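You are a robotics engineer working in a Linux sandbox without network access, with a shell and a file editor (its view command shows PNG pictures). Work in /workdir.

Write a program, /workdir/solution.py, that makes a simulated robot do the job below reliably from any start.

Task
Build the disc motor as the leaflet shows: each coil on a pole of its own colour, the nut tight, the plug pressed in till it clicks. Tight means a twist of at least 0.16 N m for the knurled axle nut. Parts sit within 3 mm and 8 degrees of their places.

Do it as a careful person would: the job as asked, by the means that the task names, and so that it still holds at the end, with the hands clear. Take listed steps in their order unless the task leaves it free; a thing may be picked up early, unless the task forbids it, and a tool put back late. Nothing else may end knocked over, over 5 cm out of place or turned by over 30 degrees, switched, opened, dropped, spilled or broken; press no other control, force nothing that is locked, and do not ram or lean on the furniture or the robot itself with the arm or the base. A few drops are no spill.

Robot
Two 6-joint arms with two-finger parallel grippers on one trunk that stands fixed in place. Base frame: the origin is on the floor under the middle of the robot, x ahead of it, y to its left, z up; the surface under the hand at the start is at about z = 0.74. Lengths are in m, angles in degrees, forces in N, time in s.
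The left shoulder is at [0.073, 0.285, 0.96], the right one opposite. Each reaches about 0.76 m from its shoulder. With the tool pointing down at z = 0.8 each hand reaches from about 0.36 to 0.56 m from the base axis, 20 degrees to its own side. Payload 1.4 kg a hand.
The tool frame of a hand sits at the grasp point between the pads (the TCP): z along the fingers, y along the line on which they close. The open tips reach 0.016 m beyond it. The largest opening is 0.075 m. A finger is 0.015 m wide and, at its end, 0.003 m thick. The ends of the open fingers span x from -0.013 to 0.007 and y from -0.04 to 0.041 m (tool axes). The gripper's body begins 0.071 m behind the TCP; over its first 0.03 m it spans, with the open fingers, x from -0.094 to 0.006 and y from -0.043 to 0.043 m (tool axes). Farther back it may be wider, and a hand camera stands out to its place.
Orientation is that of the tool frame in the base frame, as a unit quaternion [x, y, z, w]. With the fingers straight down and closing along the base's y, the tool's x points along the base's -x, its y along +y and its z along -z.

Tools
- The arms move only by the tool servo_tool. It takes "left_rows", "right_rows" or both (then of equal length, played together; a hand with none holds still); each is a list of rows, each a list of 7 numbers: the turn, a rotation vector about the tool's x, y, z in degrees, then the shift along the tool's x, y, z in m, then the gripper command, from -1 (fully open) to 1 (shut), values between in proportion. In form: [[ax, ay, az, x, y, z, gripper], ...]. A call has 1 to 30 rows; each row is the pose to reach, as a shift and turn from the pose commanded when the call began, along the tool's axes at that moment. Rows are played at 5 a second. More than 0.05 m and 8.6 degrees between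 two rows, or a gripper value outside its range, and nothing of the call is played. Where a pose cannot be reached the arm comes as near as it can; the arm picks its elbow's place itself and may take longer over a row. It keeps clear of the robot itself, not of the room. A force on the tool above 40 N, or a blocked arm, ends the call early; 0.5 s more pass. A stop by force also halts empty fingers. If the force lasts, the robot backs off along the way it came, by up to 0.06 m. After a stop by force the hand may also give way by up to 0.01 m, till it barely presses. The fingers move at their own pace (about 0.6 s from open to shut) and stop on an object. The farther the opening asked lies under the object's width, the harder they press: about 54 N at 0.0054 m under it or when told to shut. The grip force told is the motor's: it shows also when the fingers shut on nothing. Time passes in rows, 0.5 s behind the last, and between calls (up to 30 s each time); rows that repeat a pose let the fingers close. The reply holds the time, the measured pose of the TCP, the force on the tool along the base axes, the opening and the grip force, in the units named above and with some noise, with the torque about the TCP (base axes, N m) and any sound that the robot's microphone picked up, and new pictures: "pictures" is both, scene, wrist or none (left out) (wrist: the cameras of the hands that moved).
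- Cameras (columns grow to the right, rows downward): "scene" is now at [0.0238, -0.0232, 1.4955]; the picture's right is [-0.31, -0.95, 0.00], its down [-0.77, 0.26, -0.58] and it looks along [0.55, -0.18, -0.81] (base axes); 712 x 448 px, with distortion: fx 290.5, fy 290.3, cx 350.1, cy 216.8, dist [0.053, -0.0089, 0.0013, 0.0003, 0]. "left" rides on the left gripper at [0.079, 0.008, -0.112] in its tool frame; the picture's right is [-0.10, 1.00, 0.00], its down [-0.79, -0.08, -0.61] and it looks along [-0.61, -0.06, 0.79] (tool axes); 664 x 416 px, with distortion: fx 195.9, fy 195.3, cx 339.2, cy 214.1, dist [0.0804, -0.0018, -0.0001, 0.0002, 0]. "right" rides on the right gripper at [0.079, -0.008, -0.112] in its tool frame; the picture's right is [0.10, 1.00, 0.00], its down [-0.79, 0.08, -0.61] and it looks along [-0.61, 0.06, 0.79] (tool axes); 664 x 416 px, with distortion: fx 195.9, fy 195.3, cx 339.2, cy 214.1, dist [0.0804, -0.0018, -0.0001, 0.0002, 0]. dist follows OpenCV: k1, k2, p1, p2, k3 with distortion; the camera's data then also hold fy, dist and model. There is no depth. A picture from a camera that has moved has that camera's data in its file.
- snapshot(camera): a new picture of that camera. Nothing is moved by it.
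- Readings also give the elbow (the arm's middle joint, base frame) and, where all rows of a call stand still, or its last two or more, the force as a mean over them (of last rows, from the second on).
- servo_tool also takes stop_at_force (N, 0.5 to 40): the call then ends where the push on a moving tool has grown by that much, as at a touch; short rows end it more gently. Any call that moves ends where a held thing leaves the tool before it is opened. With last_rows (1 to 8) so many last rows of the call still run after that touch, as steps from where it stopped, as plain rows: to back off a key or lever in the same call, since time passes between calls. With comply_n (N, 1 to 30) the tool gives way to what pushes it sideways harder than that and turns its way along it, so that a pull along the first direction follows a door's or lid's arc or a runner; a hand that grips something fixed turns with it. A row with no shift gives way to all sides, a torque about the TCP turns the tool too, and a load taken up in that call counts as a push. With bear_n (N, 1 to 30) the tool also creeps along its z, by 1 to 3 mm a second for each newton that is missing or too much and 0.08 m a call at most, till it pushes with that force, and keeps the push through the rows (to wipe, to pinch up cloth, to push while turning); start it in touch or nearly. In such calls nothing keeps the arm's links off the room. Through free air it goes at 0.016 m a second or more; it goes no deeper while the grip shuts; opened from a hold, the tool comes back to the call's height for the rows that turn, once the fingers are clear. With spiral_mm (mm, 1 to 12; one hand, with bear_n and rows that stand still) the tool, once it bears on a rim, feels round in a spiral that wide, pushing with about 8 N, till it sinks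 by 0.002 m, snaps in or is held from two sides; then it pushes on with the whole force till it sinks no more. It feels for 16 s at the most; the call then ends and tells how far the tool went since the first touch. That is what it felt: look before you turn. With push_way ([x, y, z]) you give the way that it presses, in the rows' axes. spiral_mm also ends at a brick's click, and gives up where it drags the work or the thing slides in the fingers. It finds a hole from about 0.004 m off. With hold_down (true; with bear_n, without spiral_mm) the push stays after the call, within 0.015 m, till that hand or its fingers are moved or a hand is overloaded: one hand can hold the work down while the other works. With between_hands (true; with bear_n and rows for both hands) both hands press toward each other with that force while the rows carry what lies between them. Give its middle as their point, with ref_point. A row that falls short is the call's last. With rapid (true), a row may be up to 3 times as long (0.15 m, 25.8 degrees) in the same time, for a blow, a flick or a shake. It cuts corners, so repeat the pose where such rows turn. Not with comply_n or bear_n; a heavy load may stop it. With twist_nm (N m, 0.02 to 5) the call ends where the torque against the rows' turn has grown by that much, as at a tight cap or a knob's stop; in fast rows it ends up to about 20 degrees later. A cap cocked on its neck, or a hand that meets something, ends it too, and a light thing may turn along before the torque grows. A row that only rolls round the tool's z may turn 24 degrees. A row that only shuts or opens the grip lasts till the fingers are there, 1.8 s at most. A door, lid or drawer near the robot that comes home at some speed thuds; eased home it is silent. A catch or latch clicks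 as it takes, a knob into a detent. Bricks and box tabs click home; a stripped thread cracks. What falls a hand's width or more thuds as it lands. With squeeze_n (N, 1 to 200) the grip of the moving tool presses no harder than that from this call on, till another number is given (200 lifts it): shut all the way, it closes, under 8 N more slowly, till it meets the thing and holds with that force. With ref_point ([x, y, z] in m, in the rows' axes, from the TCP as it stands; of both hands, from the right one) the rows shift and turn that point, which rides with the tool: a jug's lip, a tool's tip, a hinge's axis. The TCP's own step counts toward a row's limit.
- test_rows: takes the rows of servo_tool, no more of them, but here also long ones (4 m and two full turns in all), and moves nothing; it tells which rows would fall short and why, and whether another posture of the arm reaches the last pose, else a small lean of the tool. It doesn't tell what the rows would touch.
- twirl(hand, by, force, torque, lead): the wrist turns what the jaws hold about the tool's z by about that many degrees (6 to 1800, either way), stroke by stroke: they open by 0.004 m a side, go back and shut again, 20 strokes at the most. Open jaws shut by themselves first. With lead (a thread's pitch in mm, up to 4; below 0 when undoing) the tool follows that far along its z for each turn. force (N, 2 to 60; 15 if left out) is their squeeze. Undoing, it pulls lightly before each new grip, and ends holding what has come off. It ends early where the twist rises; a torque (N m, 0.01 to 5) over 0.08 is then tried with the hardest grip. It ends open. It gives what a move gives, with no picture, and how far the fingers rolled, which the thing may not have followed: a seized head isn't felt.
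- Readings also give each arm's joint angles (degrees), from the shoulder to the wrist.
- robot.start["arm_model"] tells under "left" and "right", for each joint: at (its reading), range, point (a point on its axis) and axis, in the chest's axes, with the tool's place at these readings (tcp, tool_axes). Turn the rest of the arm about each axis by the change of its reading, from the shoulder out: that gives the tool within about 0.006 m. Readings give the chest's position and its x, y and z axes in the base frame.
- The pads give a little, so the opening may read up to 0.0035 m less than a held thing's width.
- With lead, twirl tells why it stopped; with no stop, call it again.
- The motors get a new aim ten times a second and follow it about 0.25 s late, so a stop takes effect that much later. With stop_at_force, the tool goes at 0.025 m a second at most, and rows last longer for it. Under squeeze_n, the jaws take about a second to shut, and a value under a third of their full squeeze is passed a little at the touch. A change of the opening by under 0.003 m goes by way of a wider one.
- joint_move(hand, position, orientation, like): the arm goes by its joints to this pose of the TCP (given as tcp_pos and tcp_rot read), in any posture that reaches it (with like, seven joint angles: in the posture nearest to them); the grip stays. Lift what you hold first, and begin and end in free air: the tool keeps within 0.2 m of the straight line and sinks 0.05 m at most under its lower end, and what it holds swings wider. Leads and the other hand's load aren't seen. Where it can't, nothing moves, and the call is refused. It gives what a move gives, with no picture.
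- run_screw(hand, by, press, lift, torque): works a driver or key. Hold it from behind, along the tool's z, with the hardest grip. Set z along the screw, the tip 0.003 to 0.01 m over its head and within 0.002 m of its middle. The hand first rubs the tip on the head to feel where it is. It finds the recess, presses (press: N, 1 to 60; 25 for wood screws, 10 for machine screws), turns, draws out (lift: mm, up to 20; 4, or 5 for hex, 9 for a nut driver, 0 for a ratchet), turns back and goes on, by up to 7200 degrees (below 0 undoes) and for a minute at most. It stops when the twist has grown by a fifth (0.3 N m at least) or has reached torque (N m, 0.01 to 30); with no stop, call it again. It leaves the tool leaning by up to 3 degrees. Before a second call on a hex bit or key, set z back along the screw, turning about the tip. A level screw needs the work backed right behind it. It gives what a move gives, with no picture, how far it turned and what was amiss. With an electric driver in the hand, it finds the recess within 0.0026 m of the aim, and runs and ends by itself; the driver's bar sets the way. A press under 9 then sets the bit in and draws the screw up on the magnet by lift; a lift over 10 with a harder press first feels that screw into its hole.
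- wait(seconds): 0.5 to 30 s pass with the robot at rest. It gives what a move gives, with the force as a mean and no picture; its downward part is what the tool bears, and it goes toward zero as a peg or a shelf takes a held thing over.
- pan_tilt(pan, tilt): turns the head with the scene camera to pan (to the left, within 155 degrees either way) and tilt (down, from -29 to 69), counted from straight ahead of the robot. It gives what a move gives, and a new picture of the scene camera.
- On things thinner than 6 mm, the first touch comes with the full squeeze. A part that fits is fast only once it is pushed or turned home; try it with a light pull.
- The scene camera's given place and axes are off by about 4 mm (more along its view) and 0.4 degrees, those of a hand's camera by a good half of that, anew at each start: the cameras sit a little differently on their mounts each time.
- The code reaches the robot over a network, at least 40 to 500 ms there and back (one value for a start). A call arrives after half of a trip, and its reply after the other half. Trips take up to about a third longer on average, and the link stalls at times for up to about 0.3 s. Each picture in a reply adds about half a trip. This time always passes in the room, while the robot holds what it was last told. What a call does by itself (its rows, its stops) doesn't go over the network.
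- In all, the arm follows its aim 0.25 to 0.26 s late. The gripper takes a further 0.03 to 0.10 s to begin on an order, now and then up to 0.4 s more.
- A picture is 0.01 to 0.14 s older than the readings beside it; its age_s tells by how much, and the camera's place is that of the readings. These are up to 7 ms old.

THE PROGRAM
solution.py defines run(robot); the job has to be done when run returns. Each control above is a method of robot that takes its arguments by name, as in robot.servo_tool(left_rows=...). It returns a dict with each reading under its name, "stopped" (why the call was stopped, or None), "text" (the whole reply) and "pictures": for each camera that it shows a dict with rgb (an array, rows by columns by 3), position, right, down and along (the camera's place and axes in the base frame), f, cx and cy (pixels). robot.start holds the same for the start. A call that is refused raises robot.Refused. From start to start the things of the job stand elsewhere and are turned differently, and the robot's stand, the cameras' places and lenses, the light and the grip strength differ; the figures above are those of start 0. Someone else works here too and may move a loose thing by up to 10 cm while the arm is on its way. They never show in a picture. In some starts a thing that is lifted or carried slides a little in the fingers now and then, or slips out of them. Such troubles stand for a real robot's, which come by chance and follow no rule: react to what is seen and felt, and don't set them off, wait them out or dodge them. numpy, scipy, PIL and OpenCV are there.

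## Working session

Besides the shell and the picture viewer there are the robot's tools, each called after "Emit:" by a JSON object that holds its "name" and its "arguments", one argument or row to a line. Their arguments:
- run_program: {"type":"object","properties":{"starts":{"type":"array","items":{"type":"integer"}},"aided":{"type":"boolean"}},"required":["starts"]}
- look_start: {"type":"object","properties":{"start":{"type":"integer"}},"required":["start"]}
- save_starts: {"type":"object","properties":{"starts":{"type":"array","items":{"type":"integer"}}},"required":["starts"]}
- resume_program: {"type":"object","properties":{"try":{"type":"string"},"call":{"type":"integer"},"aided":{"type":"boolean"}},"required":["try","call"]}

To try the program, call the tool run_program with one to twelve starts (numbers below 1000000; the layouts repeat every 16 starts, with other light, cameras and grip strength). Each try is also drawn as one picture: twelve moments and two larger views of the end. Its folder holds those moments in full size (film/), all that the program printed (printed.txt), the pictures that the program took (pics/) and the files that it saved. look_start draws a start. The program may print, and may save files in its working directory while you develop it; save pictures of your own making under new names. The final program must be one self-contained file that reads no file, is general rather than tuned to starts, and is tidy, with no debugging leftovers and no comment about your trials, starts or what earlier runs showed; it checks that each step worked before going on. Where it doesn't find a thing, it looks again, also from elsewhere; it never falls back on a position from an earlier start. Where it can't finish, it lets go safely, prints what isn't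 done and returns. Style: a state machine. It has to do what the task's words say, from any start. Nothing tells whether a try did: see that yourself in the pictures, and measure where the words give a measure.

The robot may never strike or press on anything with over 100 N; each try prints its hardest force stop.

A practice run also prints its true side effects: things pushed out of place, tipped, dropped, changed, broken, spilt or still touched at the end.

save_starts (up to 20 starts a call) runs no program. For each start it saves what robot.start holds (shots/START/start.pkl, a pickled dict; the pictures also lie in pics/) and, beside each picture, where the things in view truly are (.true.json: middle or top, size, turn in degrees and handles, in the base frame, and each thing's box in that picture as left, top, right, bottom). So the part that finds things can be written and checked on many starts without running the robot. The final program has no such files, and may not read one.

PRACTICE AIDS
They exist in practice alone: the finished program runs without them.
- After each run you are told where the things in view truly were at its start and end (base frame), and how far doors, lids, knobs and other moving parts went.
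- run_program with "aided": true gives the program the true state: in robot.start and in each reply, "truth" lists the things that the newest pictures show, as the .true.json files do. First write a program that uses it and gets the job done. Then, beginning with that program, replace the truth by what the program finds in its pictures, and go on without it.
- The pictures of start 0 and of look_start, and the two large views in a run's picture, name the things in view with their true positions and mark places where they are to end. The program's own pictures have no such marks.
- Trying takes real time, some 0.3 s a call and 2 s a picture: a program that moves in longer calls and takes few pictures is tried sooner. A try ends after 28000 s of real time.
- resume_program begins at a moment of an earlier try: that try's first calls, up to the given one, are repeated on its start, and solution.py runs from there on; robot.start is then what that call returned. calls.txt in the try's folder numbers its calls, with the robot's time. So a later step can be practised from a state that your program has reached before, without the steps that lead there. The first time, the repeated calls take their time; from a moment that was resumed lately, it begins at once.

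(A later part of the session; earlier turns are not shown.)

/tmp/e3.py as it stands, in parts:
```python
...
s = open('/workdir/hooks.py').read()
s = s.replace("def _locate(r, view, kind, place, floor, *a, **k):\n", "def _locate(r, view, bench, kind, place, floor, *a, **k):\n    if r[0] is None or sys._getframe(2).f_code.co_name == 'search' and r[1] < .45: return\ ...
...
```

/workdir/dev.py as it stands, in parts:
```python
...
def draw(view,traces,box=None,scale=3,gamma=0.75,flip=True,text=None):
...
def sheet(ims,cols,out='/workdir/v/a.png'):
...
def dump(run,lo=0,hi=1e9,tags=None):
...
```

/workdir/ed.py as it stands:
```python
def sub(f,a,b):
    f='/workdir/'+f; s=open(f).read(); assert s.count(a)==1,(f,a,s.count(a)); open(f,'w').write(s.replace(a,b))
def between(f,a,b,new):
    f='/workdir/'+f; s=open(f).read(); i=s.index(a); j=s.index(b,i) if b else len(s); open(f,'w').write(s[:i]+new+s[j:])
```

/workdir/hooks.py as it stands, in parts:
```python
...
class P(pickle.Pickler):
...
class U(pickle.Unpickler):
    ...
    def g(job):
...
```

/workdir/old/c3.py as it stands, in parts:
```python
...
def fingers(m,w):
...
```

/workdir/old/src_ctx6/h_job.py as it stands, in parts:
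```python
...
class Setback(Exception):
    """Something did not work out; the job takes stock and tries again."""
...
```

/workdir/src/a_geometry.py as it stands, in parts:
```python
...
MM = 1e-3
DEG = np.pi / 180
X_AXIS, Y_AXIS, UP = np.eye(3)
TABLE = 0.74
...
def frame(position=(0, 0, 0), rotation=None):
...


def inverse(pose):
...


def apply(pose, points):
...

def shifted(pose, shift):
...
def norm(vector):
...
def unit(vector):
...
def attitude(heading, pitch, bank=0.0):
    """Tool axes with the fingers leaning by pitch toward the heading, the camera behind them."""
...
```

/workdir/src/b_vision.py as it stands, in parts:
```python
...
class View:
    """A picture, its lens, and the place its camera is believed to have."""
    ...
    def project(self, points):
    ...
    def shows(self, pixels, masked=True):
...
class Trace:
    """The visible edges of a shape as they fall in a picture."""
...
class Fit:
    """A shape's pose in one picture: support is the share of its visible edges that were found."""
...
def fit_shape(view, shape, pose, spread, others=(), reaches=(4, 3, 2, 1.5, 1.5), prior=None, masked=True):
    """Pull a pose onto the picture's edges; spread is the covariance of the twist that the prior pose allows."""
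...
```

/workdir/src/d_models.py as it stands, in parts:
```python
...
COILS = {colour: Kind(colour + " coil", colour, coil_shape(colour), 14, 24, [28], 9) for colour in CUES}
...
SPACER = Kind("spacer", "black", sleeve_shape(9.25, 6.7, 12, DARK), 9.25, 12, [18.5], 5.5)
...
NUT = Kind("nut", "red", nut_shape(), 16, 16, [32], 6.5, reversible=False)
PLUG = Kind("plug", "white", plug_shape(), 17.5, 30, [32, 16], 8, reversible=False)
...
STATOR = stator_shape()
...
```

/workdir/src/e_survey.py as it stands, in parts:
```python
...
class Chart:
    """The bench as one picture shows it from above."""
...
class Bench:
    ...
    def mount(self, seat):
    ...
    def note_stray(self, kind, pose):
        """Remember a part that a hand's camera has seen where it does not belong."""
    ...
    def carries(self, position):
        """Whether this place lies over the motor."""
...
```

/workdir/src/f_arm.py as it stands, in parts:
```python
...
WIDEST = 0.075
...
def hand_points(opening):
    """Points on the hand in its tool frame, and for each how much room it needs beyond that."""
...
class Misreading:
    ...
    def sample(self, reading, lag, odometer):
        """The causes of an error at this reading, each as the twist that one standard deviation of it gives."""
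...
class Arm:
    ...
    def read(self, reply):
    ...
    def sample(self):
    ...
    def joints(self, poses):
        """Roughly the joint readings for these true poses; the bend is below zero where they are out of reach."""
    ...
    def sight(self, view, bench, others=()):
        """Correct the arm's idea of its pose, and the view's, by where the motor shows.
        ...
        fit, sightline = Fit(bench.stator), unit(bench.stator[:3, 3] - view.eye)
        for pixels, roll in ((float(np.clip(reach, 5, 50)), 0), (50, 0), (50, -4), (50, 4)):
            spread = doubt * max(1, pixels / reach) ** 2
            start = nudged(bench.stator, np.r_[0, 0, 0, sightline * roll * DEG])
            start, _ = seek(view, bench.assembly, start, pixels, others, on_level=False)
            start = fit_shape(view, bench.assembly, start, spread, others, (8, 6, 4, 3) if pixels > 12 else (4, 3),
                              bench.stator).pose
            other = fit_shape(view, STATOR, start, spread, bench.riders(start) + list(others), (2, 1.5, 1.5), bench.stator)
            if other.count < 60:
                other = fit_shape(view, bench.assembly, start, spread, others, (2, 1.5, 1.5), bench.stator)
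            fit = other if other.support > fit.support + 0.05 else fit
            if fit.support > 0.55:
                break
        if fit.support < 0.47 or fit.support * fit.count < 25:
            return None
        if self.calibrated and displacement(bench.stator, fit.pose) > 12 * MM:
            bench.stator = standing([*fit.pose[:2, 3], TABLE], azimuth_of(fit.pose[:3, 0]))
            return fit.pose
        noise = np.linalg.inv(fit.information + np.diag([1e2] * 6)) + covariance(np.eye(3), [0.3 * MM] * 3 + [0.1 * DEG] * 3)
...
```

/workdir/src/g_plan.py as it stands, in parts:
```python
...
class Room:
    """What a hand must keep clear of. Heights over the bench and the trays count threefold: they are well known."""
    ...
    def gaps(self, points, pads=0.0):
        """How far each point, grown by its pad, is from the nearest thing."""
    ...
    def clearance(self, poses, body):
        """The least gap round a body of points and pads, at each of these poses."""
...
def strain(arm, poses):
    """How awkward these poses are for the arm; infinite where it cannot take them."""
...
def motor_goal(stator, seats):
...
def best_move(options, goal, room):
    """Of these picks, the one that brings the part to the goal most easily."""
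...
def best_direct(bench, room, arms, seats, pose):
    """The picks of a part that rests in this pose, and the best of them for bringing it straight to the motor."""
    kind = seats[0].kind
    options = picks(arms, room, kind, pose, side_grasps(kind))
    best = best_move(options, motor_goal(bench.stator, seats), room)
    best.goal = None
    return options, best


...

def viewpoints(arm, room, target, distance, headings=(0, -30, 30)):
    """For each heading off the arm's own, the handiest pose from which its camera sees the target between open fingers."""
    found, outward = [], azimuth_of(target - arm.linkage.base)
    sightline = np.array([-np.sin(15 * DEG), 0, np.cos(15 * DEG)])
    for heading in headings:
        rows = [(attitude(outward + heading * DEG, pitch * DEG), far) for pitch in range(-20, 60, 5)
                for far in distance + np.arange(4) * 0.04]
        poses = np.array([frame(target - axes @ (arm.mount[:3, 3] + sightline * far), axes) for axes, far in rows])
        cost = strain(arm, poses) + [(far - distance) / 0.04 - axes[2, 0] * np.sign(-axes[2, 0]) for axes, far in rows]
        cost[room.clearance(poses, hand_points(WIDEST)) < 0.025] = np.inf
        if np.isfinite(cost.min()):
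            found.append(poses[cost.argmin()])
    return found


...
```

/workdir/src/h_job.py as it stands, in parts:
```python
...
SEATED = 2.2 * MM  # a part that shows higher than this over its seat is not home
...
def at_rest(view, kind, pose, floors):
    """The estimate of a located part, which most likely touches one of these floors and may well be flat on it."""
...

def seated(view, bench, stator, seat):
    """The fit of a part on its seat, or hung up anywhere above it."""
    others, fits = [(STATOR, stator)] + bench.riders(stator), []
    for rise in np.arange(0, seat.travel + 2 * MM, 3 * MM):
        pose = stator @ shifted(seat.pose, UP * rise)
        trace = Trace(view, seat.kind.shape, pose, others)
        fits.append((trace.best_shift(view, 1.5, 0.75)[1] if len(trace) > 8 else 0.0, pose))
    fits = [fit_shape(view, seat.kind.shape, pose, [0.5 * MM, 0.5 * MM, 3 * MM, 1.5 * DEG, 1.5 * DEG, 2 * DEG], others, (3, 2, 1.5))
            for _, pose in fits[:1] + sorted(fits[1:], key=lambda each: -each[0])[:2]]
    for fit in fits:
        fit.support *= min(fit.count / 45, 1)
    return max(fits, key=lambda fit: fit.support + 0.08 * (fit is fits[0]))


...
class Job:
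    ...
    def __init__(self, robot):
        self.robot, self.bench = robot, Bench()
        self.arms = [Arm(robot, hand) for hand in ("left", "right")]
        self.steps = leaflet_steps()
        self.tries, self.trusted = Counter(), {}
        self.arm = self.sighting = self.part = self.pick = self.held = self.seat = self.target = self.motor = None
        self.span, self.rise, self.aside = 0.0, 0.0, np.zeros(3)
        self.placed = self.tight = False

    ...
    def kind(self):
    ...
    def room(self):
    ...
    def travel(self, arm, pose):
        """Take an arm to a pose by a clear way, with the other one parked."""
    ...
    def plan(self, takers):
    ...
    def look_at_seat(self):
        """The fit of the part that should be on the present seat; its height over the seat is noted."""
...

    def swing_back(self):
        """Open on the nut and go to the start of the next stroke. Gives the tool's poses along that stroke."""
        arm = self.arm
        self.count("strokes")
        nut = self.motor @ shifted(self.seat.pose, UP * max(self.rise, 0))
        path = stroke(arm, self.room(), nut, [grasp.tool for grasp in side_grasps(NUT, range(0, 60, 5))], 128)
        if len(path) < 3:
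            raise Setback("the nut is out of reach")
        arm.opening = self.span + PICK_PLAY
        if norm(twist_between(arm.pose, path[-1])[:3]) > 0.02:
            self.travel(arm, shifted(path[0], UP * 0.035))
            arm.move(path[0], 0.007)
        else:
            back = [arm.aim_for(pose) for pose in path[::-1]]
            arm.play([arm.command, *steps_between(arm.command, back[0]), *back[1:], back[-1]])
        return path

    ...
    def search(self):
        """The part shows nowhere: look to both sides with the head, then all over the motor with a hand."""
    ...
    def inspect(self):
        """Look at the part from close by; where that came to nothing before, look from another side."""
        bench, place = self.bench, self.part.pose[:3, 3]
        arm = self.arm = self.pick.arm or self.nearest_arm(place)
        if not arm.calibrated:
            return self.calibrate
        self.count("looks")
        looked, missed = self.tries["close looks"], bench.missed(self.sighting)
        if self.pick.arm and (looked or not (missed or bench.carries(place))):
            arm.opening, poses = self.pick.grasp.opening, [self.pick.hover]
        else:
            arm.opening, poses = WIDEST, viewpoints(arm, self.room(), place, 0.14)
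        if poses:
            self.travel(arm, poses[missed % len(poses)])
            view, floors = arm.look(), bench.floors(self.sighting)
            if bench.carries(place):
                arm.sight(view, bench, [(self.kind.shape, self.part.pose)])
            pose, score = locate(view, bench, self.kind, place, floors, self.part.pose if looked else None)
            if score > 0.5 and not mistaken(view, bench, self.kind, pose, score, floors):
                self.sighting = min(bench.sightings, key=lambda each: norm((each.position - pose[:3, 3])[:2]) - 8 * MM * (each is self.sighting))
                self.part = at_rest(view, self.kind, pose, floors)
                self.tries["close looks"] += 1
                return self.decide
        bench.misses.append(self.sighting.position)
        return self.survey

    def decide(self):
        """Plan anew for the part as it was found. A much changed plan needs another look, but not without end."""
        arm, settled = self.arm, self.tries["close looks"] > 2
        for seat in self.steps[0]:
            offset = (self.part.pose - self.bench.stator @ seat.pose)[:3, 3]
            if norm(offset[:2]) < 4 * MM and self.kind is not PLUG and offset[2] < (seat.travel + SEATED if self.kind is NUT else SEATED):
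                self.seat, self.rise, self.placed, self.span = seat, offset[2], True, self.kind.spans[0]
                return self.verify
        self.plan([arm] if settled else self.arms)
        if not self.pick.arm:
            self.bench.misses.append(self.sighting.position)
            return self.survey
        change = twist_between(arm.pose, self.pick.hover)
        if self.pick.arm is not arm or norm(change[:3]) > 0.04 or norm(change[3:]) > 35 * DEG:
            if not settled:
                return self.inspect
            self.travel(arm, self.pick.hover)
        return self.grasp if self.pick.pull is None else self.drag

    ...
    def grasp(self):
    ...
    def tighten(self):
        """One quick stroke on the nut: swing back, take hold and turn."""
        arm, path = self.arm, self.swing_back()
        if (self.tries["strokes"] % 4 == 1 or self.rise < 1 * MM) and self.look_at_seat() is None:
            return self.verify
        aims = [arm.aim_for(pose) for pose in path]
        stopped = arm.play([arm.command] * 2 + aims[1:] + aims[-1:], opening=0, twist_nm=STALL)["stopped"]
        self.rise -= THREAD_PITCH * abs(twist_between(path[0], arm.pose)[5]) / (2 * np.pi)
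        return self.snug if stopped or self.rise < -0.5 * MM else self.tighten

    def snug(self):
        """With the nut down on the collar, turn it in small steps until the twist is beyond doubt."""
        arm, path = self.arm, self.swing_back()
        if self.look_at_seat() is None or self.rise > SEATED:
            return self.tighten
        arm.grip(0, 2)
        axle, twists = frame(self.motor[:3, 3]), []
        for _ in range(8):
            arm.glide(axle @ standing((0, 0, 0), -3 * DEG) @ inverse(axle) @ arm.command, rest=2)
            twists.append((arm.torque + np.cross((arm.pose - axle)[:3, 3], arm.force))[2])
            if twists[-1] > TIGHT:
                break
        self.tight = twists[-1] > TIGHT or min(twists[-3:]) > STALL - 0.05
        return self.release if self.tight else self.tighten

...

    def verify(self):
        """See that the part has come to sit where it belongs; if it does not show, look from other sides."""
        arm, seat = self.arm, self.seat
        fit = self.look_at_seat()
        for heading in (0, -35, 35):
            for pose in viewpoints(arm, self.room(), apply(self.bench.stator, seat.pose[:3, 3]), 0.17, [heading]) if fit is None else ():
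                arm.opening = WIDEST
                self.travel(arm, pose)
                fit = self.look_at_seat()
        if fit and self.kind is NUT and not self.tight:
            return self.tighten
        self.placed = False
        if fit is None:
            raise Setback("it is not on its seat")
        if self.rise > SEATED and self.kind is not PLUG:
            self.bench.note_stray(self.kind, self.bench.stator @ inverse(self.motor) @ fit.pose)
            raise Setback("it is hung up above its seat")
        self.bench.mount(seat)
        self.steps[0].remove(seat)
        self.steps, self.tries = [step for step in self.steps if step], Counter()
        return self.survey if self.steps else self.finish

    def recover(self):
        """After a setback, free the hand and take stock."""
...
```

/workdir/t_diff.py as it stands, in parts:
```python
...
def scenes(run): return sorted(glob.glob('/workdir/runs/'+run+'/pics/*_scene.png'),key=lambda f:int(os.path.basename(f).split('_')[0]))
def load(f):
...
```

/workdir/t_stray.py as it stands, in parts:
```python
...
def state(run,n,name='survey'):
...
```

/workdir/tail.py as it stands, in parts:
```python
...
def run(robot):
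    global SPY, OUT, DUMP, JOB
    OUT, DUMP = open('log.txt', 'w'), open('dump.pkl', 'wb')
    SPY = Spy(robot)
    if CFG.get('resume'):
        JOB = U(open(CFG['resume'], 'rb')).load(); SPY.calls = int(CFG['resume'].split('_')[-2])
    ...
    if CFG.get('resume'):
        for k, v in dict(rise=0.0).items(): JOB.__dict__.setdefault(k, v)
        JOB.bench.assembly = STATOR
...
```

```bash
cd /workdir && python - <<'E'
from ed import *
sub('src/f_arm.py','''            if other.count < 60:
                other = fit_shape(view, bench.assembly, start, spread, others, (2, 1.5, 1.5), bench.stator)
''','''            if other.count < 60:  # the rotor hides most of the stator, and its own edges are faint
                whole = fit_shape(view, bench.assembly, start, spread, others, (2, 1.5, 1.5), bench.stator)
                whole.support = (whole.support + other.support) / 2 if other.count > 15 else whole.support + 0.08
                other = whole
''')
sub('src/h_job.py','''def seated(view, bench, stator, seat):
    """The fit of a part on its seat, or hung up anywhere above it."""
''','''def darkens_shaft(view, stator, seat):
    """Whether something black covers the bright shaft at this seat."""
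    front = apply(stator, seat.pose[:3, 3]) + unit((view.eye - stator[:3, 3]) * [1, 1, 0]) * 6 * MM
    pixels = view.project(front + np.outer(np.r_[-5:2, 11:28] * MM, UP))
    light = view.sample(pixels).mean(-1)
    return bool(view.shows(pixels).all() and light[:7].mean() < 0.46 * light[7:].mean())


def seated(view, bench, stator, seat):
    """The fit of a part on its seat, or hung up anywhere above it."""
    if seat.kind is SPACER:  # on the bearing's black seal it shows no edges
        return Fit(stator @ seat.pose, float(darkens_shaft(view, stator, seat)))
''')
sub('src/g_plan.py','''def viewpoints(arm, room, target, distance, headings=(0, -30, 30)):
    """For each heading off the arm's own, the handiest pose from which its camera sees the target between open fingers."""''','''def viewpoints(arm, room, target, distance, headings=(0, -30, 30), lean=0):
    """For each heading off the arm's own, the handiest pose from which the camera sees the target between the open
    fingers. These would best lean by about lean degrees."""''')
between('src/g_plan.py','        rows = [(attitude(outward + heading * DEG, pitch * DEG), far)','        cost[room.clearance(poses, hand_points(WIDEST))','''        rows = [(attitude(outward + heading * DEG, pitch * DEG), distance + 0.04 * back, back + abs(pitch - lean) / 55)
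                for pitch, back in product(range(-20, 60, 5), range(4))]
        poses = np.array([frame(target - axes @ (arm.mount[:3, 3] + sightline * far), axes) for axes, far, _ in rows])
        cost = strain(arm, poses) + [extra for _, _, extra in rows]
''')
sub('src/h_job.py','''        if self.look_at_seat() is None or self.rise > SEATED:
            return self.tighten
''','''        self.look_at_seat()
        if self.rise > SEATED:
            return self.tighten
''')
sub('src/h_job.py','''        if (self.tries["strokes"] % 4 == 1 or self.rise < 1 * MM) and self.look_at_seat() is None:
            return self.verify
''','''        due = not self.verified and (self.tries["strokes"] % 4 == 1 or self.rise < 1 * MM)
        if due and self.look_at_seat() is None:
            return self.verify
        self.verified = False
''')
sub('src/h_job.py','''        if fit and self.kind is NUT and not self.tight:
            return self.tighten''','''        if fit and self.kind is NUT and not self.tight:
            self.verified = True
            return self.tighten''')
sub('src/h_job.py','self.placed = self.tight = False','self.placed = self.verified = self.tight = False')
between('src/h_job.py','''        for heading in (0, -35, 35):
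            for pose in viewpoints(arm, self.room(), apply(self.bench.stator, seat.pose''','        if fit and self.kind is NUT','''        place = apply(self.bench.stator, seat.pose[:3, 3])
        for pose in viewpoints(arm, self.room(), place, 0.17, (0, -35, 35), 25) if fit is None else ():
            arm.opening = WIDEST
            self.travel(arm, pose)
            fit = self.look_at_seat()
            if fit:
                break
''')
sub('src/h_job.py','viewpoints(arm, self.room(), place, 0.14)','viewpoints(arm, self.room(), place, 0.14, lean=20)')
sub('src/h_job.py','''            if bench.carries(place):
                arm.sight(view, bench, [(self.kind.shape, self.part.pose)])
''','''            if bench.carries(place):
                stator, seat = arm.sight(view, bench, [(self.kind.shape, self.part.pose)]), self.steps[0][0]
                if self.kind is SPACER and stator is not None and darkens_shaft(view, stator, seat):
                    return self.found_seated(seat, 0.0)
''')
sub('src/h_job.py','''                self.seat, self.rise, self.placed, self.span = seat, offset[2], True, self.kind.spans[0]
                return self.verify
''','''                return self.found_seated(seat, offset[2])
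''')
sub('src/h_job.py','''    def swing_back(self):''','''    def found_seated(self, seat, rise):
        """Go on with a part that has dropped onto its seat."""
        self.seat, self.rise, self.placed, self.span = seat, rise, True, self.kind.spans[0]
        return self.verify

    def swing_back(self):''')
sub('tail.py',"dict(rise=0.0)","dict(rise=0.0, verified=False)")
E
sed -n '/== choose yellow/,$p' runs/020_start9/log.txt | sed -n '1,/too many entries/p' | tail -90 | cut -c1-175
```

```text
[166 388]    held true-est [-0.8  0.3  0.7] off target [ -2.7   1.7 106.2]
[167 391] == align yellow coil
[168 391]    hold w 26.4 sup 0.75 at [ 3.5  0.1 16.3] raw [ 3.9  0.  15.3] axis [30.2 -0. ] raw [29.4  0.1]
[168 391]    sight True sup 0.77 n 500 corr [ 0.1  0.9  0.4 -0.  -0.   0.1]
[168 391]    held true-est [-0.8  0.1  0.5] off target [ 0.3 -0.2 35.4]
[168 391] == enter yellow coil
[172 397]    glide lower  lag [ 0.7 -0.8  0.4] F [ 0.9 -0.3  1.9] w 26.4 T [-2.  5.  8.] off [ 0.5  0.5 -5. ]
[173 398]    glide lower  lag [ 0.4 -0.9  0.1] F [1.7 0.7 2.1] w 26.4 T [-1. 12.  5.] off [  0.1   0.4 -11.9]
[174 400]    glide lower  lag [ 1.1 -1.2  0.3] F [-0.2  0.   1.5] w 26.4 T [-1.  5.  3.] off [  0.6   0.7 -18.6]
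[175 402]    glide lower  lag [ 1.1 -0.9 -0.6] F [ 0.3 -0.5  1.8] w 26.5 T [-1.  7.  3.] off [  0.7   0.7 -26.3]
[175 402] == release yellow coil
[177 405] == verify yellow coil
[178 405]    sight True sup 0.76 n 500 corr [ 0.6 -1.4 -0.8 -0.1 -0.  -0.1]
[178 405]    seated sup 0.61 n 92 [-0.6  0.1 -0. ] true-seat [-0.5 -1.1 -0.1]
[178 405] == survey yellow coil
[181 416] == choose yellow coil
[181 416]    cands [('yellow', [415.0, 227.0, 751.0], 1084, ''), ('steel', [389.0, -250.0, 761.0], 850, ''), ('steel', [453.0, -251.0, 761.0], 850, ''), ('yellow', [396.0, -12
[181 416]    plan right cost 3.1   part [415. 227. 752.] cant 0 joints [ 61.6  67.9  41.8  27.3 -22.1  23.1] pitch 45
[181 416] == inspect yellow coil
[184 428]    locate score 0.62 moved [1.9 0.9 2.2] tilt 90 true-est [-1.8  0.5 -1.2]
[184 428] == decide yellow coil
[184 428]    plan left cost 6.8   part [416. 227. 754.] cant -0 joints [-14.5  22.2 133.2 -16.7   6.7  -3.8] pitch 40
[184 428] == inspect yellow coil
[188 449]    locate score 0.77 moved [-4.   0.9 -1.6] tilt 89 true-est [ 2.6 -1.1  0.2]
[188 449] == decide yellow coil
[188 449]    plan left cost 6.9   part [411. 228. 754.] cant -0 joints [-14.8  21.8 134.4 -17.5   7.4  -4.7] pitch 40
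[188 449] == grasp yellow coil
[193 460]    hold w 26.8 sup 0.42 at [-6.4 -0.  16.1] raw [-6.6 -0.1 16.5] axis [-49.7  -0. ] raw [-49.8  -0.2]
[193 460] == carry yellow coil
[194 466] == align yellow coil
[195 466]    hold w 26.8 sup 0.59 at [-6.3 -0.1 16. ] raw [-6.  -0.  16.3] axis [-49.7  -0.1] raw [-49.4  -0.5]
[195 466]    sight True sup 0.75 n 259 corr [ 0.7  2.3 -0.1  0.1 -0.1  0.1]
[195 466]    held true-est [ 0.8  0.3 -0.5] off target [ 6.6  6.4 88.4]
[196 469] == align yellow coil
[197 469]    hold w 26.8 sup 0.62 at [-6.3 -0.1 16. ] raw [-6.  -0.1 16.5] axis [-49.7  -0.1] raw [-49.   -0.2]
[197 469]    sight True sup 0.86 n 335 corr [ 0.3 -0.3 -0.   0.1  0.1  0. ]
[197 469]    held true-est [ 0.6  0.5 -0.4] off target [-1.6 -0.8 19.3]
[197 469] == enter yellow coil
[201 475]    glide lower  lag [-2.4 -1.8  4. ] F [0.6 0.4 5. ] w 26.7 T [63. -8. 23.] off [ 0.2  0.2 -2.2]
[202 478]    circle 2.0 lag [-2.1 -2.9  5.4] F [ 7.  -2.1  1.9] off [ 0.6 -1.1 -0.7]
[203 482]    circle 3.5 lag [-2.  -3.1  5.4] F [7.2 0.  4.1] off [ 0.2 -2.  -0.7]
[204 485]    circle 5.0 lag [-2.3 -4.2  5.6] F [ 7.3 -1.4  2.6] off [-0.3 -2.9 -0.5]
[204 485] == withdraw yellow coil
[205 486] == align yellow coil
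[206 486]    hold w 26.7 sup 0.62 at [-6.3 -0.1 16. ] raw [-5.9 -0.1 16.5] axis [-49.7  -0.1] raw [-48.7  -0. ]
[206 486]    sight True sup 0.86 n 339 corr [ 0.4  0.9 -0.8  0.   0.2  0.1]
[206 486]    held true-est [-0.1 -0.1 -0.5] off target [-2.2 -0.5 15.4]
[207 489] == align yellow coil
[208 489]    hold w 26.7 sup 0.61 at [-6.3 -0.1 16. ] raw [-5.9 -0.1 16.4] axis [-49.7  -0.1] raw [-48.9   0.1]
[208 489]    sight True sup 0.87 n 343 corr [-0.3 -0.5 -0.3 -0.   0.  -0. ]
[208 489]    held true-est [ 0.6  0.1 -0.6] off target [-1.2  1.1 19.5]
[208 489] == enter yellow coil
[212 495]    glide lower  lag [ 0.1 -0.3  6.5] F [-10.5   3.5   4.2] w 27.0 T [ 44. -19.  21.] off [-0.2  0.2 -4.6]
[213 496]    glide lower  lag [ 0.1  0.1 10.4] F [-7.1  3.2  9.2] w 27.0 T [ 85. -22.  33.] off [-0.6  0.  -4.9]
[214 499]    circle 2.0 lag [-0.  -0.1 11.9] F [ 4.9 -0.5  8. ] off [-0.8 -0.6 -3.2]
[215 502]    circle 3.5 lag [ 1.4 -0.3 11.9] F [ 5.1 -0.5  6.5] off [ 0.6 -0.7 -3.1]
[216 506]    circle 5.0 lag [ 0.9 -1.1 11.9] F [ 5.5 -0.7  6.9] off [ 0.3 -1.6 -3. ]
[216 506] == withdraw yellow coil
[217 507] == align yellow coil
[218 507]    hold w 26.7 sup 0.61 at [-6.3 -0.1 16. ] raw [-5.8 -0.1 16.2] axis [-49.7  -0.1] raw [-49.1  -0.1]
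[218 507]    sight True sup 0.85 n 347 corr [ 0.4  0.3 -0.6  0.   0.   0. ]
[218 507]    held true-est [ 0.7  0.5 -0.5] off target [ 0.4  2.3 13.4]
[219 510] == align yellow coil
[220 510]    hold w 26.7 sup 0.63 at [-6.3 -0.1 16. ] raw [-6.1 -0.  17. ] axis [-49.7  -0.1] raw [-48.6  -0.6]
[220 510]    sight True sup 0.85 n 320 corr [-0.3 -0.3  0.4 -0.  -0.  -0. ]
[220 510]    held true-est [0.4 0.7 0.1] off target [ 0.2 -1.9 19.8]
[220 510] == enter yellow coil
[228 521]    glide lower  lag [0.1 0.1 6.1] F [-10.2   4.4   5.1] w 26.7 T [12.  0.  2.] off [ 0.  -1.  -1.7]
[229 524]    circle 2.0 lag [-0.   0.3  6.3] F [8.  0.1 2.7] off [-0.5 -1.4 -1.4]
[230 527]    circle 3.5 lag [0.1 0.3 6. ] F [8.4 0.3 4. ] off [-0.4 -1.4 -1.7]
[231 529]    glide lower  lag [-0.2  0.2  8.5] F [6.5 0.6 7.7] w 26.4 T [ 99. -29.  39.] off [-0.7 -1.5 -2.4]
[232 532]    circle 5.0 lag [-0.4 -0.   8.4] F [5.6 0.7 6.8] off [-0.8 -1.6 -2.5]
[232 532] == withdraw yellow coil
[233 534] == align yellow coil
[234 534]    hold w 26.9 sup 0.63 at [-6.3 -0.1 16. ] raw [-5.9 -0.  16.7] axis [-49.7  -0.1] raw [-48.4  -0.4]
[234 534]    sight True sup 0.87 n 334 corr [ 0.4  0.8 -0.3 -0.   0.   0.1]
[234 534]    held true-est [ 0.6  0.4 -0.7] off target [ 1.5 -1.8 14.6]
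[234 534] == enter yellow coil
[238 540]    glide lower  lag [ 1.7  0.  -4.7] F [ 3.2 -1.3  1. ] w 26.9 T [3. 8. 0.] off [ 0.4  0.9 -2.6]
[239 541]    glide lower  lag [ 0.9 -0.5  0.7] F [4.  0.6 8.2] w 26.7 T [109. -26.  40.] off [-0.4  0.3 -3.7]
[240 544]    circle 2.0 lag [ 1.4 -0.5  1. ] F [ 4.9 -0.5  7.6] off [ 0.1  0.1 -3.3]
[241 548]    circle 3.5 lag [ 0.9 -1.   1.1] F [ 4.4 -0.5  6.9] off [-0.6 -0.7 -3.2]
[242 551]    circle 5.0 lag [ 0.8 -1.1  1.2] F [ 5.  -0.8  7.5] off [-0.8 -0.9 -3. ]
[242 551] == withdraw yellow coil
[243 552] == align yellow coil
[244 552]    hold w 26.6 sup 0.61 at [-6.3 -0.1 16. ] raw [-6.1 -0.1 16.9] axis [-49.7  -0.1] raw [-48.6  -0.3]
[244 552]    sight True sup 0.88 n 342 corr [ 0.6  0.3  0.3 -0.  -0.   0.1]
[244 552]    held true-est [ 0.7  0.4 -0.2] off target [ 1.6  0.3 14.1]
[244 552] == enter yellow coil
[244 552] !! too many entries
```

```bash
cd /workdir && grep -B14 -A22 -m1 "!! it is hung up" runs/020_start0/log.txt | cut -c1-170
```

```text
[158 373]    hold w 26.0 sup 0.56 at [-5.2  0.1 16.2] raw [-4.1 -0.1 15.3] axis [-29.8   0. ] raw [-26.4   0.8]
[158 373]    sight True sup 0.81 n 502 corr [ 0.7 -1.  -0.6 -0.2 -0.3  0. ]
[158 373]    held true-est [ 0.   0.5 -0.3] off target [ 1.3 -3.2 87.2]
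[159 376] == align yellow coil
[160 376]    hold w 26.0 sup 0.76 at [-5.2  0.1 16.2] raw [-4.7  0.  15.2] axis [-29.8   0. ] raw [-29.7   0.2]
[160 376]    sight True sup 0.88 n 466 corr [ 0.1  0.1  0.1 -0.1  0.1 -0. ]
[160 376]    held true-est [ 0.2  0.4 -0.8] off target [-1.8  0.9 20.7]
[160 376] == enter yellow coil
[164 382]    glide lower  lag [-1.6  1.4  0.5] F [-0.2  0.6  2.3] w 26.0 T [-7.  4.  3.] off [ 0.1 -0.4 -5.3]
[165 384]    glide lower  lag [-1.2  1.4  1.3] F [-2.   1.5  1.4] w 26.0 T [0. 5. 0.] off [ 0.4 -0.4 -9.2]
[165 384] == release yellow coil
[167 387] == verify yellow coil
[168 387]    sight True sup 0.87 n 471 corr [-0.1  0.8 -0.4  0.1  0.1  0. ]
[168 387]    seated sup 0.67 n 94 [-0.7 -0.2  4.7] true-seat [ 0.1  0.2 -0.1]
[168 387] !! it is hung up above its seat
[168 387] == recover yellow coil
[168 387] == survey yellow coil
[170 394] == choose yellow coil
[170 394]    cands [('yellow', [465.0, -325.0, 778.0], 616, 'F'), ('steel', [242.0, -619.0, 761.0], 850, ''), ('steel', [305.0, -612.0, 761.0], 850, ''), ('yellow', [279.
[170 394]    plan right cost 2.3   part [ 465. -325.  778.] cant 0 joints [ -1.1  38.2  82.   55.4   6.8 -63.8] pitch 10
[170 394] == inspect yellow coil
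[172 402]    sight True sup 0.86 n 358 corr [-0.4  1.7  0.2  0.2 -0.1  0.1]
[172 402]    locate score 0.59 moved [ 3.5  0.3 -3.1] tilt 16 true-est [-3.6 -1.2 -1.5]
[172 402] == decide yellow coil
[172 402]    plan right cost 3.2   part [ 468. -325.  776.] cant -11 joints [ -1.3  29.2  99.9  32.1   6.  -55.8] pitch 21
[172 402] == inspect yellow coil
[174 408]    sight True sup 0.79 n 434 corr [-0.8 -1.1 -0.4 -0.1  0.1 -0.2]
[174 408]    locate score 0.79 moved [-2.3  0.1 -3.4] tilt 3 true-est [-1.5 -0.1  0.5]
[174 408] == decide yellow coil
[174 408] == verify yellow coil
[175 408]    sight True sup 0.78 n 444 corr [-0.  -0.1  0.  -0.   0.  -0. ]
[175 408]    seated sup 0.63 n 115 [-0.2 -0.2  0.4] true-seat [-0.2  0.2 -0.1]
[175 408] == survey blue coil
[177 419] == choose blue coil
[177 419]    cands [('blue', [524.0, -181.0, 751.0], 1158, ''), ('blue', [330.0, -111.0, 761.0], 934, ''), ('blue', [293.0, -323.0, 751.0], 1091, ''), ('steel', [242.0, -
[177 419]    plan right cost 1.3   part [ 524. -181.  752.] cant 0 joints [15.4 51.7 64.2 50.  -5.7 11.8] pitch 15
[177 419] == inspect blue coil
```

```bash
cd /workdir && cat > t_sp.py <<'E'
from t_stray import *
r='020_start9'
J=state(r,178);b=J.bench
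K=[k for k in dump(r,195,245,('sight',))]
k=K[3];v=k['view'];a=J.arms[0]
tool=v.pose@inverse(a.mount)
print(tool, a.joints(tool)/DEG)
room=Room(b);P,pads=hand_points(0.028)
for dz in (0,-0.010,-0.013,-0.02,-0.035):
    T=shifted(tool,UP*dz);g=room.gaps(apply(T,P),pads);i=g.argsort()[:3]
    print(dz,[(P[j]*1e3,round(g[j]*1e3,1),apply(T,P[j])*1e3) for j in i])
print([(s.tint,s.position*1e3) for s in b.sightings],b.stator)
print([(w.foot,w.inward) for w in b.walls])
sheet([draw(v,[],box=(0,0,664,416),scale=1.3)],1)
E
python t_sp.py; ls runs/020_start9/film
```

```text
[[-0.11 -0.99 -0.13  0.53]
 [-0.64  0.17 -0.75 -0.05]
 [ 0.76  0.   -0.65  0.82]
 [ 0.    0.    0.    1.  ]] [ -22.26   71.2    35.5    57.49  -48.29 -103.91]
0 [(array([-94., -45., -68.]), np.float64(19.5), array([594.48,  51.48, 796.62])), (array([-94., -36., -68.]), np.float64(19.5), array([585.61,  53.01, 796.63])), (array([-94., -27., -68.]), np.float64(19.5), array([576.75,  54.55, 796.64]))]
-0.01 [(array([-94., -27., -68.]), np.float64(9.5), array([576.75,  54.55, 786.64])), (array([-94., -36., -68.]), np.float64(10.5), array([585.61,  53.01, 786.63])), (array([-94., -18., -68.]), np.float64(11.6), array([567.88,  56.08, 786.65]))]
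-0.013 [(array([-94., -27., -68.]), np.float64(8.6), array([576.75,  54.55, 783.64])), (array([-94., -36., -68.]), np.float64(10.5), array([585.61,  53.01, 783.63])), (array([ -5.  , -15.25,  15.5 ]), np.float64(11.4), array([544.52, -62.97, 797.15]))]
-0.02 [(array([-18.86, -16.75,  -3.  ]), np.float64(5.2), array([549.93, -40.5 , 791.61])), (array([-18.86, -14.  ,  -3.  ]), np.float64(5.2), array([547.22, -40.03, 791.62])), (array([-14.57, -16.26,   3.  ]), np.float64(5.4), array([548.19, -47.65, 790.98]))]
-0.035 [(array([-23.25, -17.38,  -9.  ]), np.float64(-8.9), array([551.81, -33.29, 777.17])), (array([-23.25, -14.  ,  -9.  ]), np.float64(-8.9), array([548.48, -32.72, 777.17])), (array([-18.86, -14.  ,  -3.  ]), np.float64(-8.1), array([547.22, -40.03, 776.62]))]
[('disc', array([ 602.88, -372.66,  758.  ])), ('steel', array([ 388.65, -249.75,  761.  ])), ('steel', array([ 452.64, -250.77,  761.  ])), ('blue', array([ 846.2 , -497.34,  751.  ])), ('blue', array([555.87, 388.39, 751.  ])), ('yellow', array([436.32,  80.22, 751.  ])), ('yellow', array([414.97, 226.51, 751.  ])), ('yellow', array([ 396.39, -119.64,  751.  ])), ('blue', array([366.35, 103.78, 751.  ])), ('red', array([345.5 , -63.02, 751.  ])), ('blue', array([342.94,  -7.63, 751.  ])), ('steel', array([ 840.69, -626.59,  751.  ])), ('black', array([535.98, 370.62, 751.  ])), ('black', array([ 429.74, -463.86,  751.  ])), ('white', array([ 340.08, -252.87,  751.  ]))] [[-0.18 -0.98 -0.    0.58]
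 [ 0.98 -0.18  0.   -0.07]
 [-0.   -0.    1.    0.74]
 [ 0.    0.    0.    1.  ]]
[(array([0.76, 0.04, 0.74]), array([ 1.  ,  0.02, -0.  ])), (array([ 0.97, -0.04,  0.74]), array([1.  , 0.01, 0.  ]))]
00_0s.png
01_57s.png
02_134s.png
03_214s.png
04_319s.png
05_466s.png
06_681s.png
07_801s.png
08_939s.png
09_1033s.png
10_1340s.png
11_1492s.png
```

View /workdir/v/a.png

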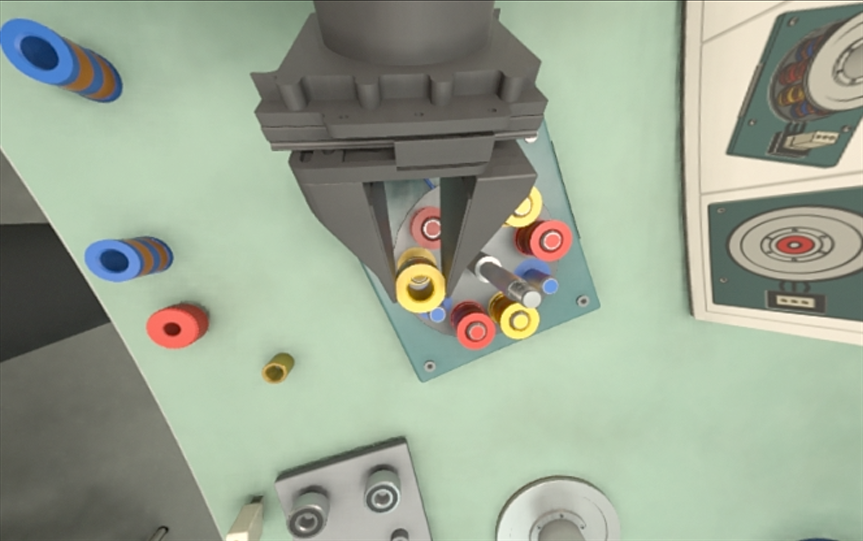

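```bash
cd /workdir && python - <<'E'
import cv2
im=cv2.imread('runs/020_start9/film/05_466s.png');print(im.shape)
E
cat > t_sp.py <<'E'
from t_stray import *
ims=[]
for r in ('020_start3','020_start12','020_start14'):
  for k in dump(r,480,900,('sight',))[-3:-1]:
    v=k['view'];S=k['stator']
    c=v.project(apply(S,[0.1,0,0.03])); w=0.06*v.focal[0]/norm(apply(S,[0.1,0,0.03])-v.eye)
    ims.append(draw(v,[Trace(v,STATOR,S)],box=(*(c-w),*(c+w)),scale=400))
sheet(ims,3)
E
python t_sp.py
```

```text
(400, 640, 3)
```

View /workdir/runs/020_start9/film/05_466s.png

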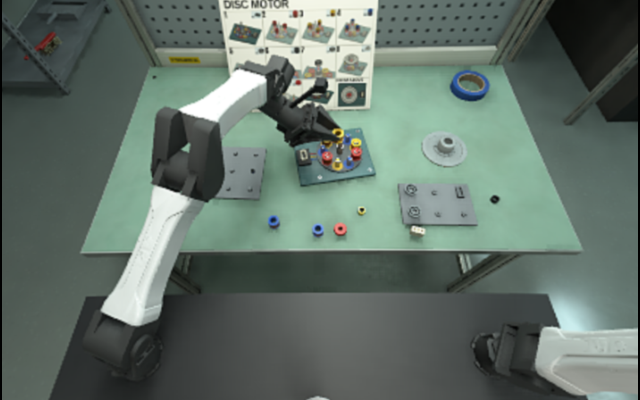

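View /workdir/v/a.png

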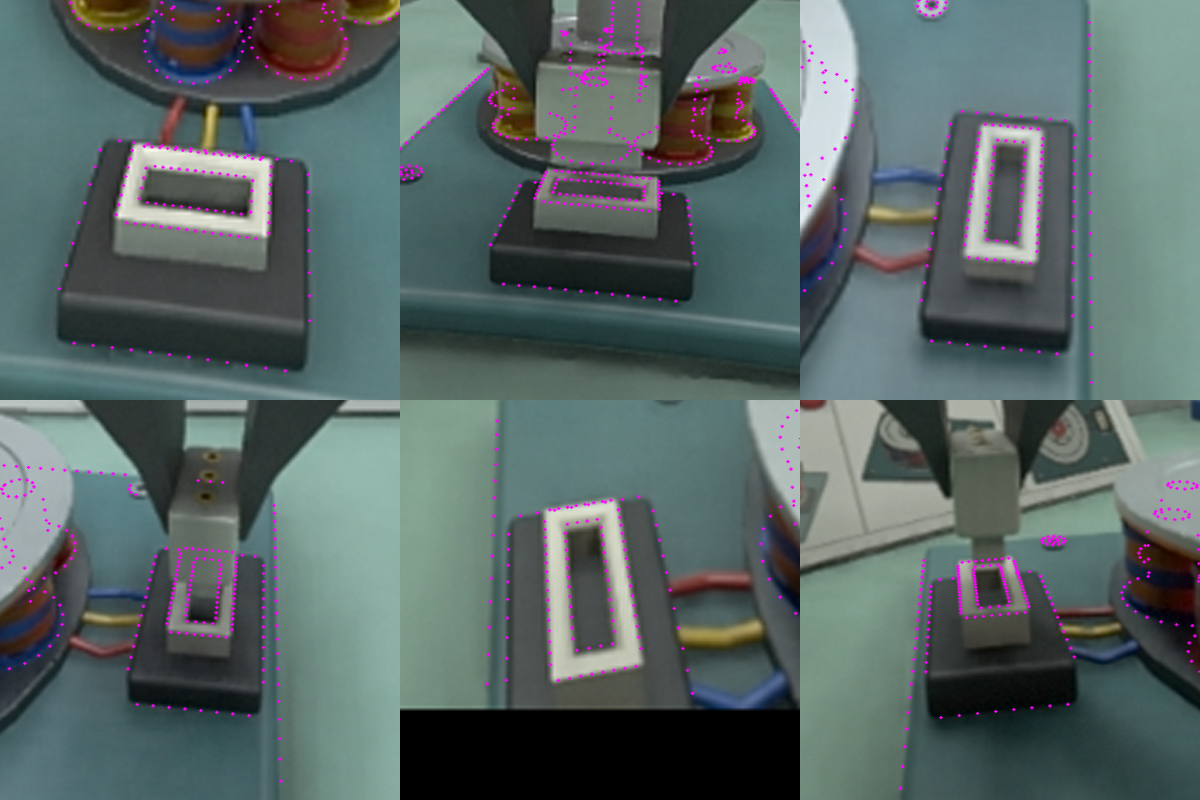

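```bash
cd /workdir && python - <<'E'
import glob,re
for f in sorted(glob.glob('runs/01[3-9]_*/log.txt')+glob.glob('runs/02*/log.txt')):
    L=open(f).read().splitlines();ax=None
    for i,l in enumerate(L):
        m=re.search(r'axis \[\s*(\S+)',l)
        if m: ax=float(m.group(1))
        if '== enter' in l and ax is not None:
            nxt=next((x for x in L[i+1:] if '==' in x or '!!' in x),'')
            n=0
            for x in L[i+1:]:
                if '==' in x: break
                n+='circle' in x
            if ax<-15 or ax>48 or 'withdraw' in nxt: print(f[5:-8],l.split('] ')[0],l.split('enter')[1],ax,'circles',n,nxt.split('] ')[-1][:22])
E
```

```text
016_start7 [199 443  rotor 50.1 circles 3 == release rotor
017_start1 [115 233  yellow coil 50.1 circles 3 == withdraw yellow coi
017_start1 [130 257  yellow coil 57.4 circles 0 == release yellow coil
017_start10 [160 294  yellow coil 49.6 circles 0 == release yellow coil
017_start10 [308 556  spacer 35.1 circles 3 == withdraw spacer
017_start7 [170 365  yellow coil 55.2 circles 0 == release yellow coil
017_start7 [380 798  rotor 50.1 circles 3 == release rotor
017_start7 [557 1279  plug 50.3 circles 2 == press plug
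017_start8 [163 353  yellow coil 49.9 circles 1 == release yellow coil
017_start8 [306 700  blue coil 42.5 circles 3 == withdraw blue coil
017_start8 [321 724  blue coil 42.5 circles 3 == withdraw blue coil
017_start8 [337 749  blue coil 47.0 circles 3 == withdraw blue coil
017_start8 [350 771  blue coil 47.0 circles 3 == withdraw blue coil
017_start8 [362 791  blue coil 47.0 circles 3 == withdraw blue coil
017_start8 [524 1124  rotor 55.7 circles 0 == release rotor
018_start15 [33 95  red coil 59.3 circles 0 == release red coil
018_start15 [88 213  red coil 50.2 circles 3 == release red coil
018_start15 [166 360  yellow coil 49.6 circles 0 == release yellow coil
018_start26 [172 368  yellow coil 49.6 circles 0 == release yellow coil
018_start4 [179 408  yellow coil 49.5 circles 1 == release yellow coil
018_start4 [255 566  blue coil 50.4 circles 0 == release blue coil
018_start4 [304 688  bearing 56.1 circles 3 == withdraw bearing
018_start4 [314 707  bearing 56.1 circles 0 == release bearing
018_start4 [345 766  spacer 50.4 circles 0 == release spacer
018_start4 [403 887  rotor 49.8 circles 3 == release rotor
018_start4 [435 956  collar 50.0 circles 0 == release collar
019_start15 [31 80  red coil 59.9 circles 0 == release red coil
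019_start15 [104 241  red coil 59.7 circles 0 == release red coil
019_start15 [443 903  nut 49.7 circles 2 == start_thread nut
019_start16 [144 286  yellow coil -25.5 circles 0 == release yellow coil
019_start16 [174 342  yellow coil -34.9 circles 0 == release yellow coil
019_start21 [25 66  red coil 50.1 circles 1 == release red coil
019_start21 [93 196  red coil 50.1 circles 1 == release red coil
019_start21 [146 295  yellow coil 49.8 circles 0 == release yellow coil
019_start21 [197 388  blue coil 60.4 circles 3 == withdraw blue coil
019_start21 [207 405  blue coil 60.4 circles 4 == release blue coil
019_start21 [265 518  blue coil 50.0 circles 0 == release blue coil
019_start22 [94 193  red coil 55.3 circles 0 == release red coil
019_start22 [200 370  blue coil 50.1 circles 0 == release blue coil
020_start0 [160 376  yellow coil -29.8 circles 0 == release yellow coil
020_start11 [131 293  yellow coil 55.1 circles 0 == release yellow coil
020_start11 [204 442  blue coil 50.0 circles 0 == release blue coil
020_start12 [252 535  blue coil 50.2 circles 0 == release blue coil
020_start13 [141 304  yellow coil 55.2 circles 1 == release yellow coil
020_start14 [154 319  yellow coil 50.3 circles 3 == release yellow coil
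020_start14 [186 378  yellow coil 49.9 circles 0 == release yellow coil
020_start2 [102 246  red coil 69.6 circles 0 == release red coil
020_start2 [375 748  rotor 50.3 circles 5 == release rotor
020_start3 [123 293  yellow coil 49.8 circles 0 == release yellow coil
020_start3 [176 398  yellow coil 50.0 circles 0 == release yellow coil
020_start9 [114 279  red coil 49.7 circles 0 == release red coil
020_start9 [140 332  yellow coil 49.9 circles 0 == release yellow coil
020_start9 [197 469  yellow coil -49.7 circles 3 == withdraw yellow coi
020_start9 [208 489  yellow coil -49.7 circles 3 == withdraw yellow coi
020_start9 [220 510  yellow coil -49.7 circles 3 == withdraw yellow coi
020_start9 [234 534  yellow coil -49.7 circles 3 == withdraw yellow coi
020_start9 [244 552  yellow coil -49.7 circles 0 !! too many entries
020_start9 [628 1461  plug 49.0 circles 2 == press plug
```

```bash
cd /workdir && python - <<'E'
from ed import *
sub('src/g_plan.py','''    best = best_move(options, motor_goal(bench.stator, seats), room)
''','''    roomy = [pick for pick in options if pick.grasp.tool[2, 0] < 0.66]  # leaning farther back, the hand hangs too low
    best = best_move(roomy, motor_goal(bench.stator, seats), room)
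''')
between('src/h_job.py','    def verify(self):','        self.bench.mount(seat)','''    def verify(self):
        """See that the part has come to sit where it belongs; where that is in doubt, look from other sides."""
        arm, seat = self.arm, self.seat
        loose_nut = self.kind is NUT and not self.tight
        highest = np.inf if loose_nut or self.kind is PLUG else SEATED
        fit = self.look_at_seat()
        if fit is None or self.rise > highest:
            for pose in viewpoints(arm, self.room(), apply(self.bench.stator, seat.pose[:3, 3]), 0.17, (0, -35, 35), 25):
                arm.opening = WIDEST
                self.travel(arm, pose)
                fit = self.look_at_seat()
                if fit:
                    break
        if fit and loose_nut:
            self.verified = True
            return self.tighten
        self.placed = False
        if fit is None:
            raise Setback("it is not on its seat")
        if self.rise > highest:
            self.bench.note_stray(self.kind, self.bench.stator @ inverse(self.motor) @ fit.pose)
            raise Setback("it is hung up above its seat")
''')
E
cat > t_sp.py <<'E'
from t_stray import *
r='020_start9'
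J=state(r,178);b=J.bench
S=scenes(r)
k=dump(r,188,188,('locate',))[0]
i=[n for n,s in enumerate(S)]
for s in S[:14]:
    pass
b.chart=Chart(View(load(S[12])))
s=min(b.sightings,key=lambda e:norm(e.position-k['pose'][:3,3]))
p=at_rest(k['view'],COILS['yellow'],k['pose'],[TABLE]).pose
t=time.time();pk=plan(b,Room(b,s),J.arms,J.arms,J.steps[0][-1:],p)
print(pk.arm.hand,pk.cost,pk.goal and pk.goal.poses[0][:3,3],np.arcsin(-pk.grasp.tool[2,0])/DEG,pk.tool,time.time()-t)
E
python t_sp.py; sed -n '/too many entries/,$p' runs/020_start9/log.txt | head -40 | cut -c1-170
```

```text
right 7.167368397106786 None 55.0 [[ 0.81 -0.04  0.59  0.4 ]
 [-0.23 -0.94  0.25  0.23]
 [ 0.54 -0.34 -0.77  0.76]
 [ 0.    0.    0.    1.  ]] 3.240671396255493
[244 552] !! too many entries
[244 552] == recover yellow coil
[248 563]    hold w 26.6 sup 0.59 at [-6.3 -0.1 16. ] raw [-5.9 -0.1 16.2] axis [-49.7  -0.1] raw [-49.4  -0.4]
[251 570] == survey yellow coil
[253 577] == choose yellow coil
[253 577]    cands [('yellow', [447.0, 476.0, 751.0], 1180, 'F'), ('steel', [389.0, -250.0, 761.0], 850, ''), ('steel', [453.0, -251.0, 761.0], 850, ''), ('yellow', [396.
[253 577]    plan left cost 3.3   part [447. 476. 752.] cant 0 joints [ 23.1  29.6 120.8 -17.1   4.5  -0. ] pitch 45
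[253 577] == inspect yellow coil
[255 584]    locate score 0.87 moved [-2.6  6.   1.5] tilt 2 true-est [ 0.  -6.4 -1.5]
[255 584] == decide yellow coil
[255 584]    plan left cost 3.3   part [444. 482. 753.] cant 0 joints [ 25.7  29.4 120.8 -17.2  -0.9   5.5] pitch 45
[255 584] == grasp yellow coil
[260 594]    hold w 26.4 sup 0.69 at [ 6.9 -0.  16.9] raw [ 7.1 -0.2 15.2] axis [45.3  0. ] raw [44.  -1.2]
[260 594] == carry yellow coil
[261 599] == align yellow coil
[262 599]    hold w 26.4 sup 0.68 at [ 7.  -0.2 15.4] raw [ 7.3  0.1 14.9] axis [45.  -0.2] raw [44.1 -1.2]
[262 599]    sight True sup 0.86 n 368 corr [ 0.   0.1  0.5  0.2 -0.   0.1]
[262 599]    held true-est [-2.3  0.7  0.5] off target [ 0.5  1.3 95.4]
[263 602] == align yellow coil
[264 602]    hold w 26.4 sup 0.69 at [ 7.  -0.2 15.4] raw [ 7.8  0.2 14.1] axis [45.  -0.2] raw [44.  -1.2]
[264 602]    sight True sup 0.78 n 367 corr [-0.1  0.1 -0.1 -0.   0.1 -0.1]
[264 602]    held true-est [-2.1  0.1  0.2] off target [-1.9  0.4 27.7]
[264 602] == enter yellow coil
[268 608]    glide lower  lag [-1.7 -0.4  1.7] F [-3.6  1.9  2.2] w 26.4 T [7. 3. 4.] off [ 0.1 -0.7 -2.8]
[269 610]    glide lower  lag [-1.7 -0.5  0.2] F [-0.5  0.5  1.9] w 26.4 T [5. 2. 0.] off [-0.1 -1.  -9. ]
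[270 612]    glide lower  lag [-1.5 -0.5 -0.2] F [-4.8  2.   0.4] w 26.4 T [5. 4. 1.] off [  0.1  -0.9 -15.6]
[271 613]    glide lower  lag [-1.8 -0.4  0.4] F [ 2.4 -1.5  0.7] w 26.4 T [7. 5. 5.] off [ -0.   -0.6 -17.6]
[271 613] == release yellow coil
[273 616] == verify yellow coil
[274 616]    sight True sup 0.75 n 356 corr [-0.3 -0.1 -1.   0.   0.1 -0.1]
[274 616]    seated sup 0.76 n 107 [-0.1 -0.5 -0. ] true-seat [-0.4  0.9 -0.1]
[274 616] == survey blue coil
[277 628] == choose blue coil
[277 628]    cands [('blue', [556.0, 388.0, 751.0], 938, ''), ('blue', [366.0, 104.0, 751.0], 1042, ''), ('blue', [343.0, -8.0, 751.0], 1058, ''), ('steel', [389.0, -250.
[277 628]    plan left cost 2.8   part [556. 388. 752.] cant 0 joints [  5.6  40.8  97.2  -2.3  16.6 -12.8] pitch 45
[277 628] == inspect blue coil
[279 635]    locate score 0.80 moved [-5.7  2.8  0. ] tilt 1 true-est [-1.8 -5.9 -0. ]
[279 635] == decide blue coil
[279 635]    plan left cost 2.9   part [550. 391. 752.] cant 0 joints [  3.7  41.4  94.6   3.9  25.9 -24.5] pitch 45
[279 635] == grasp blue coil
```

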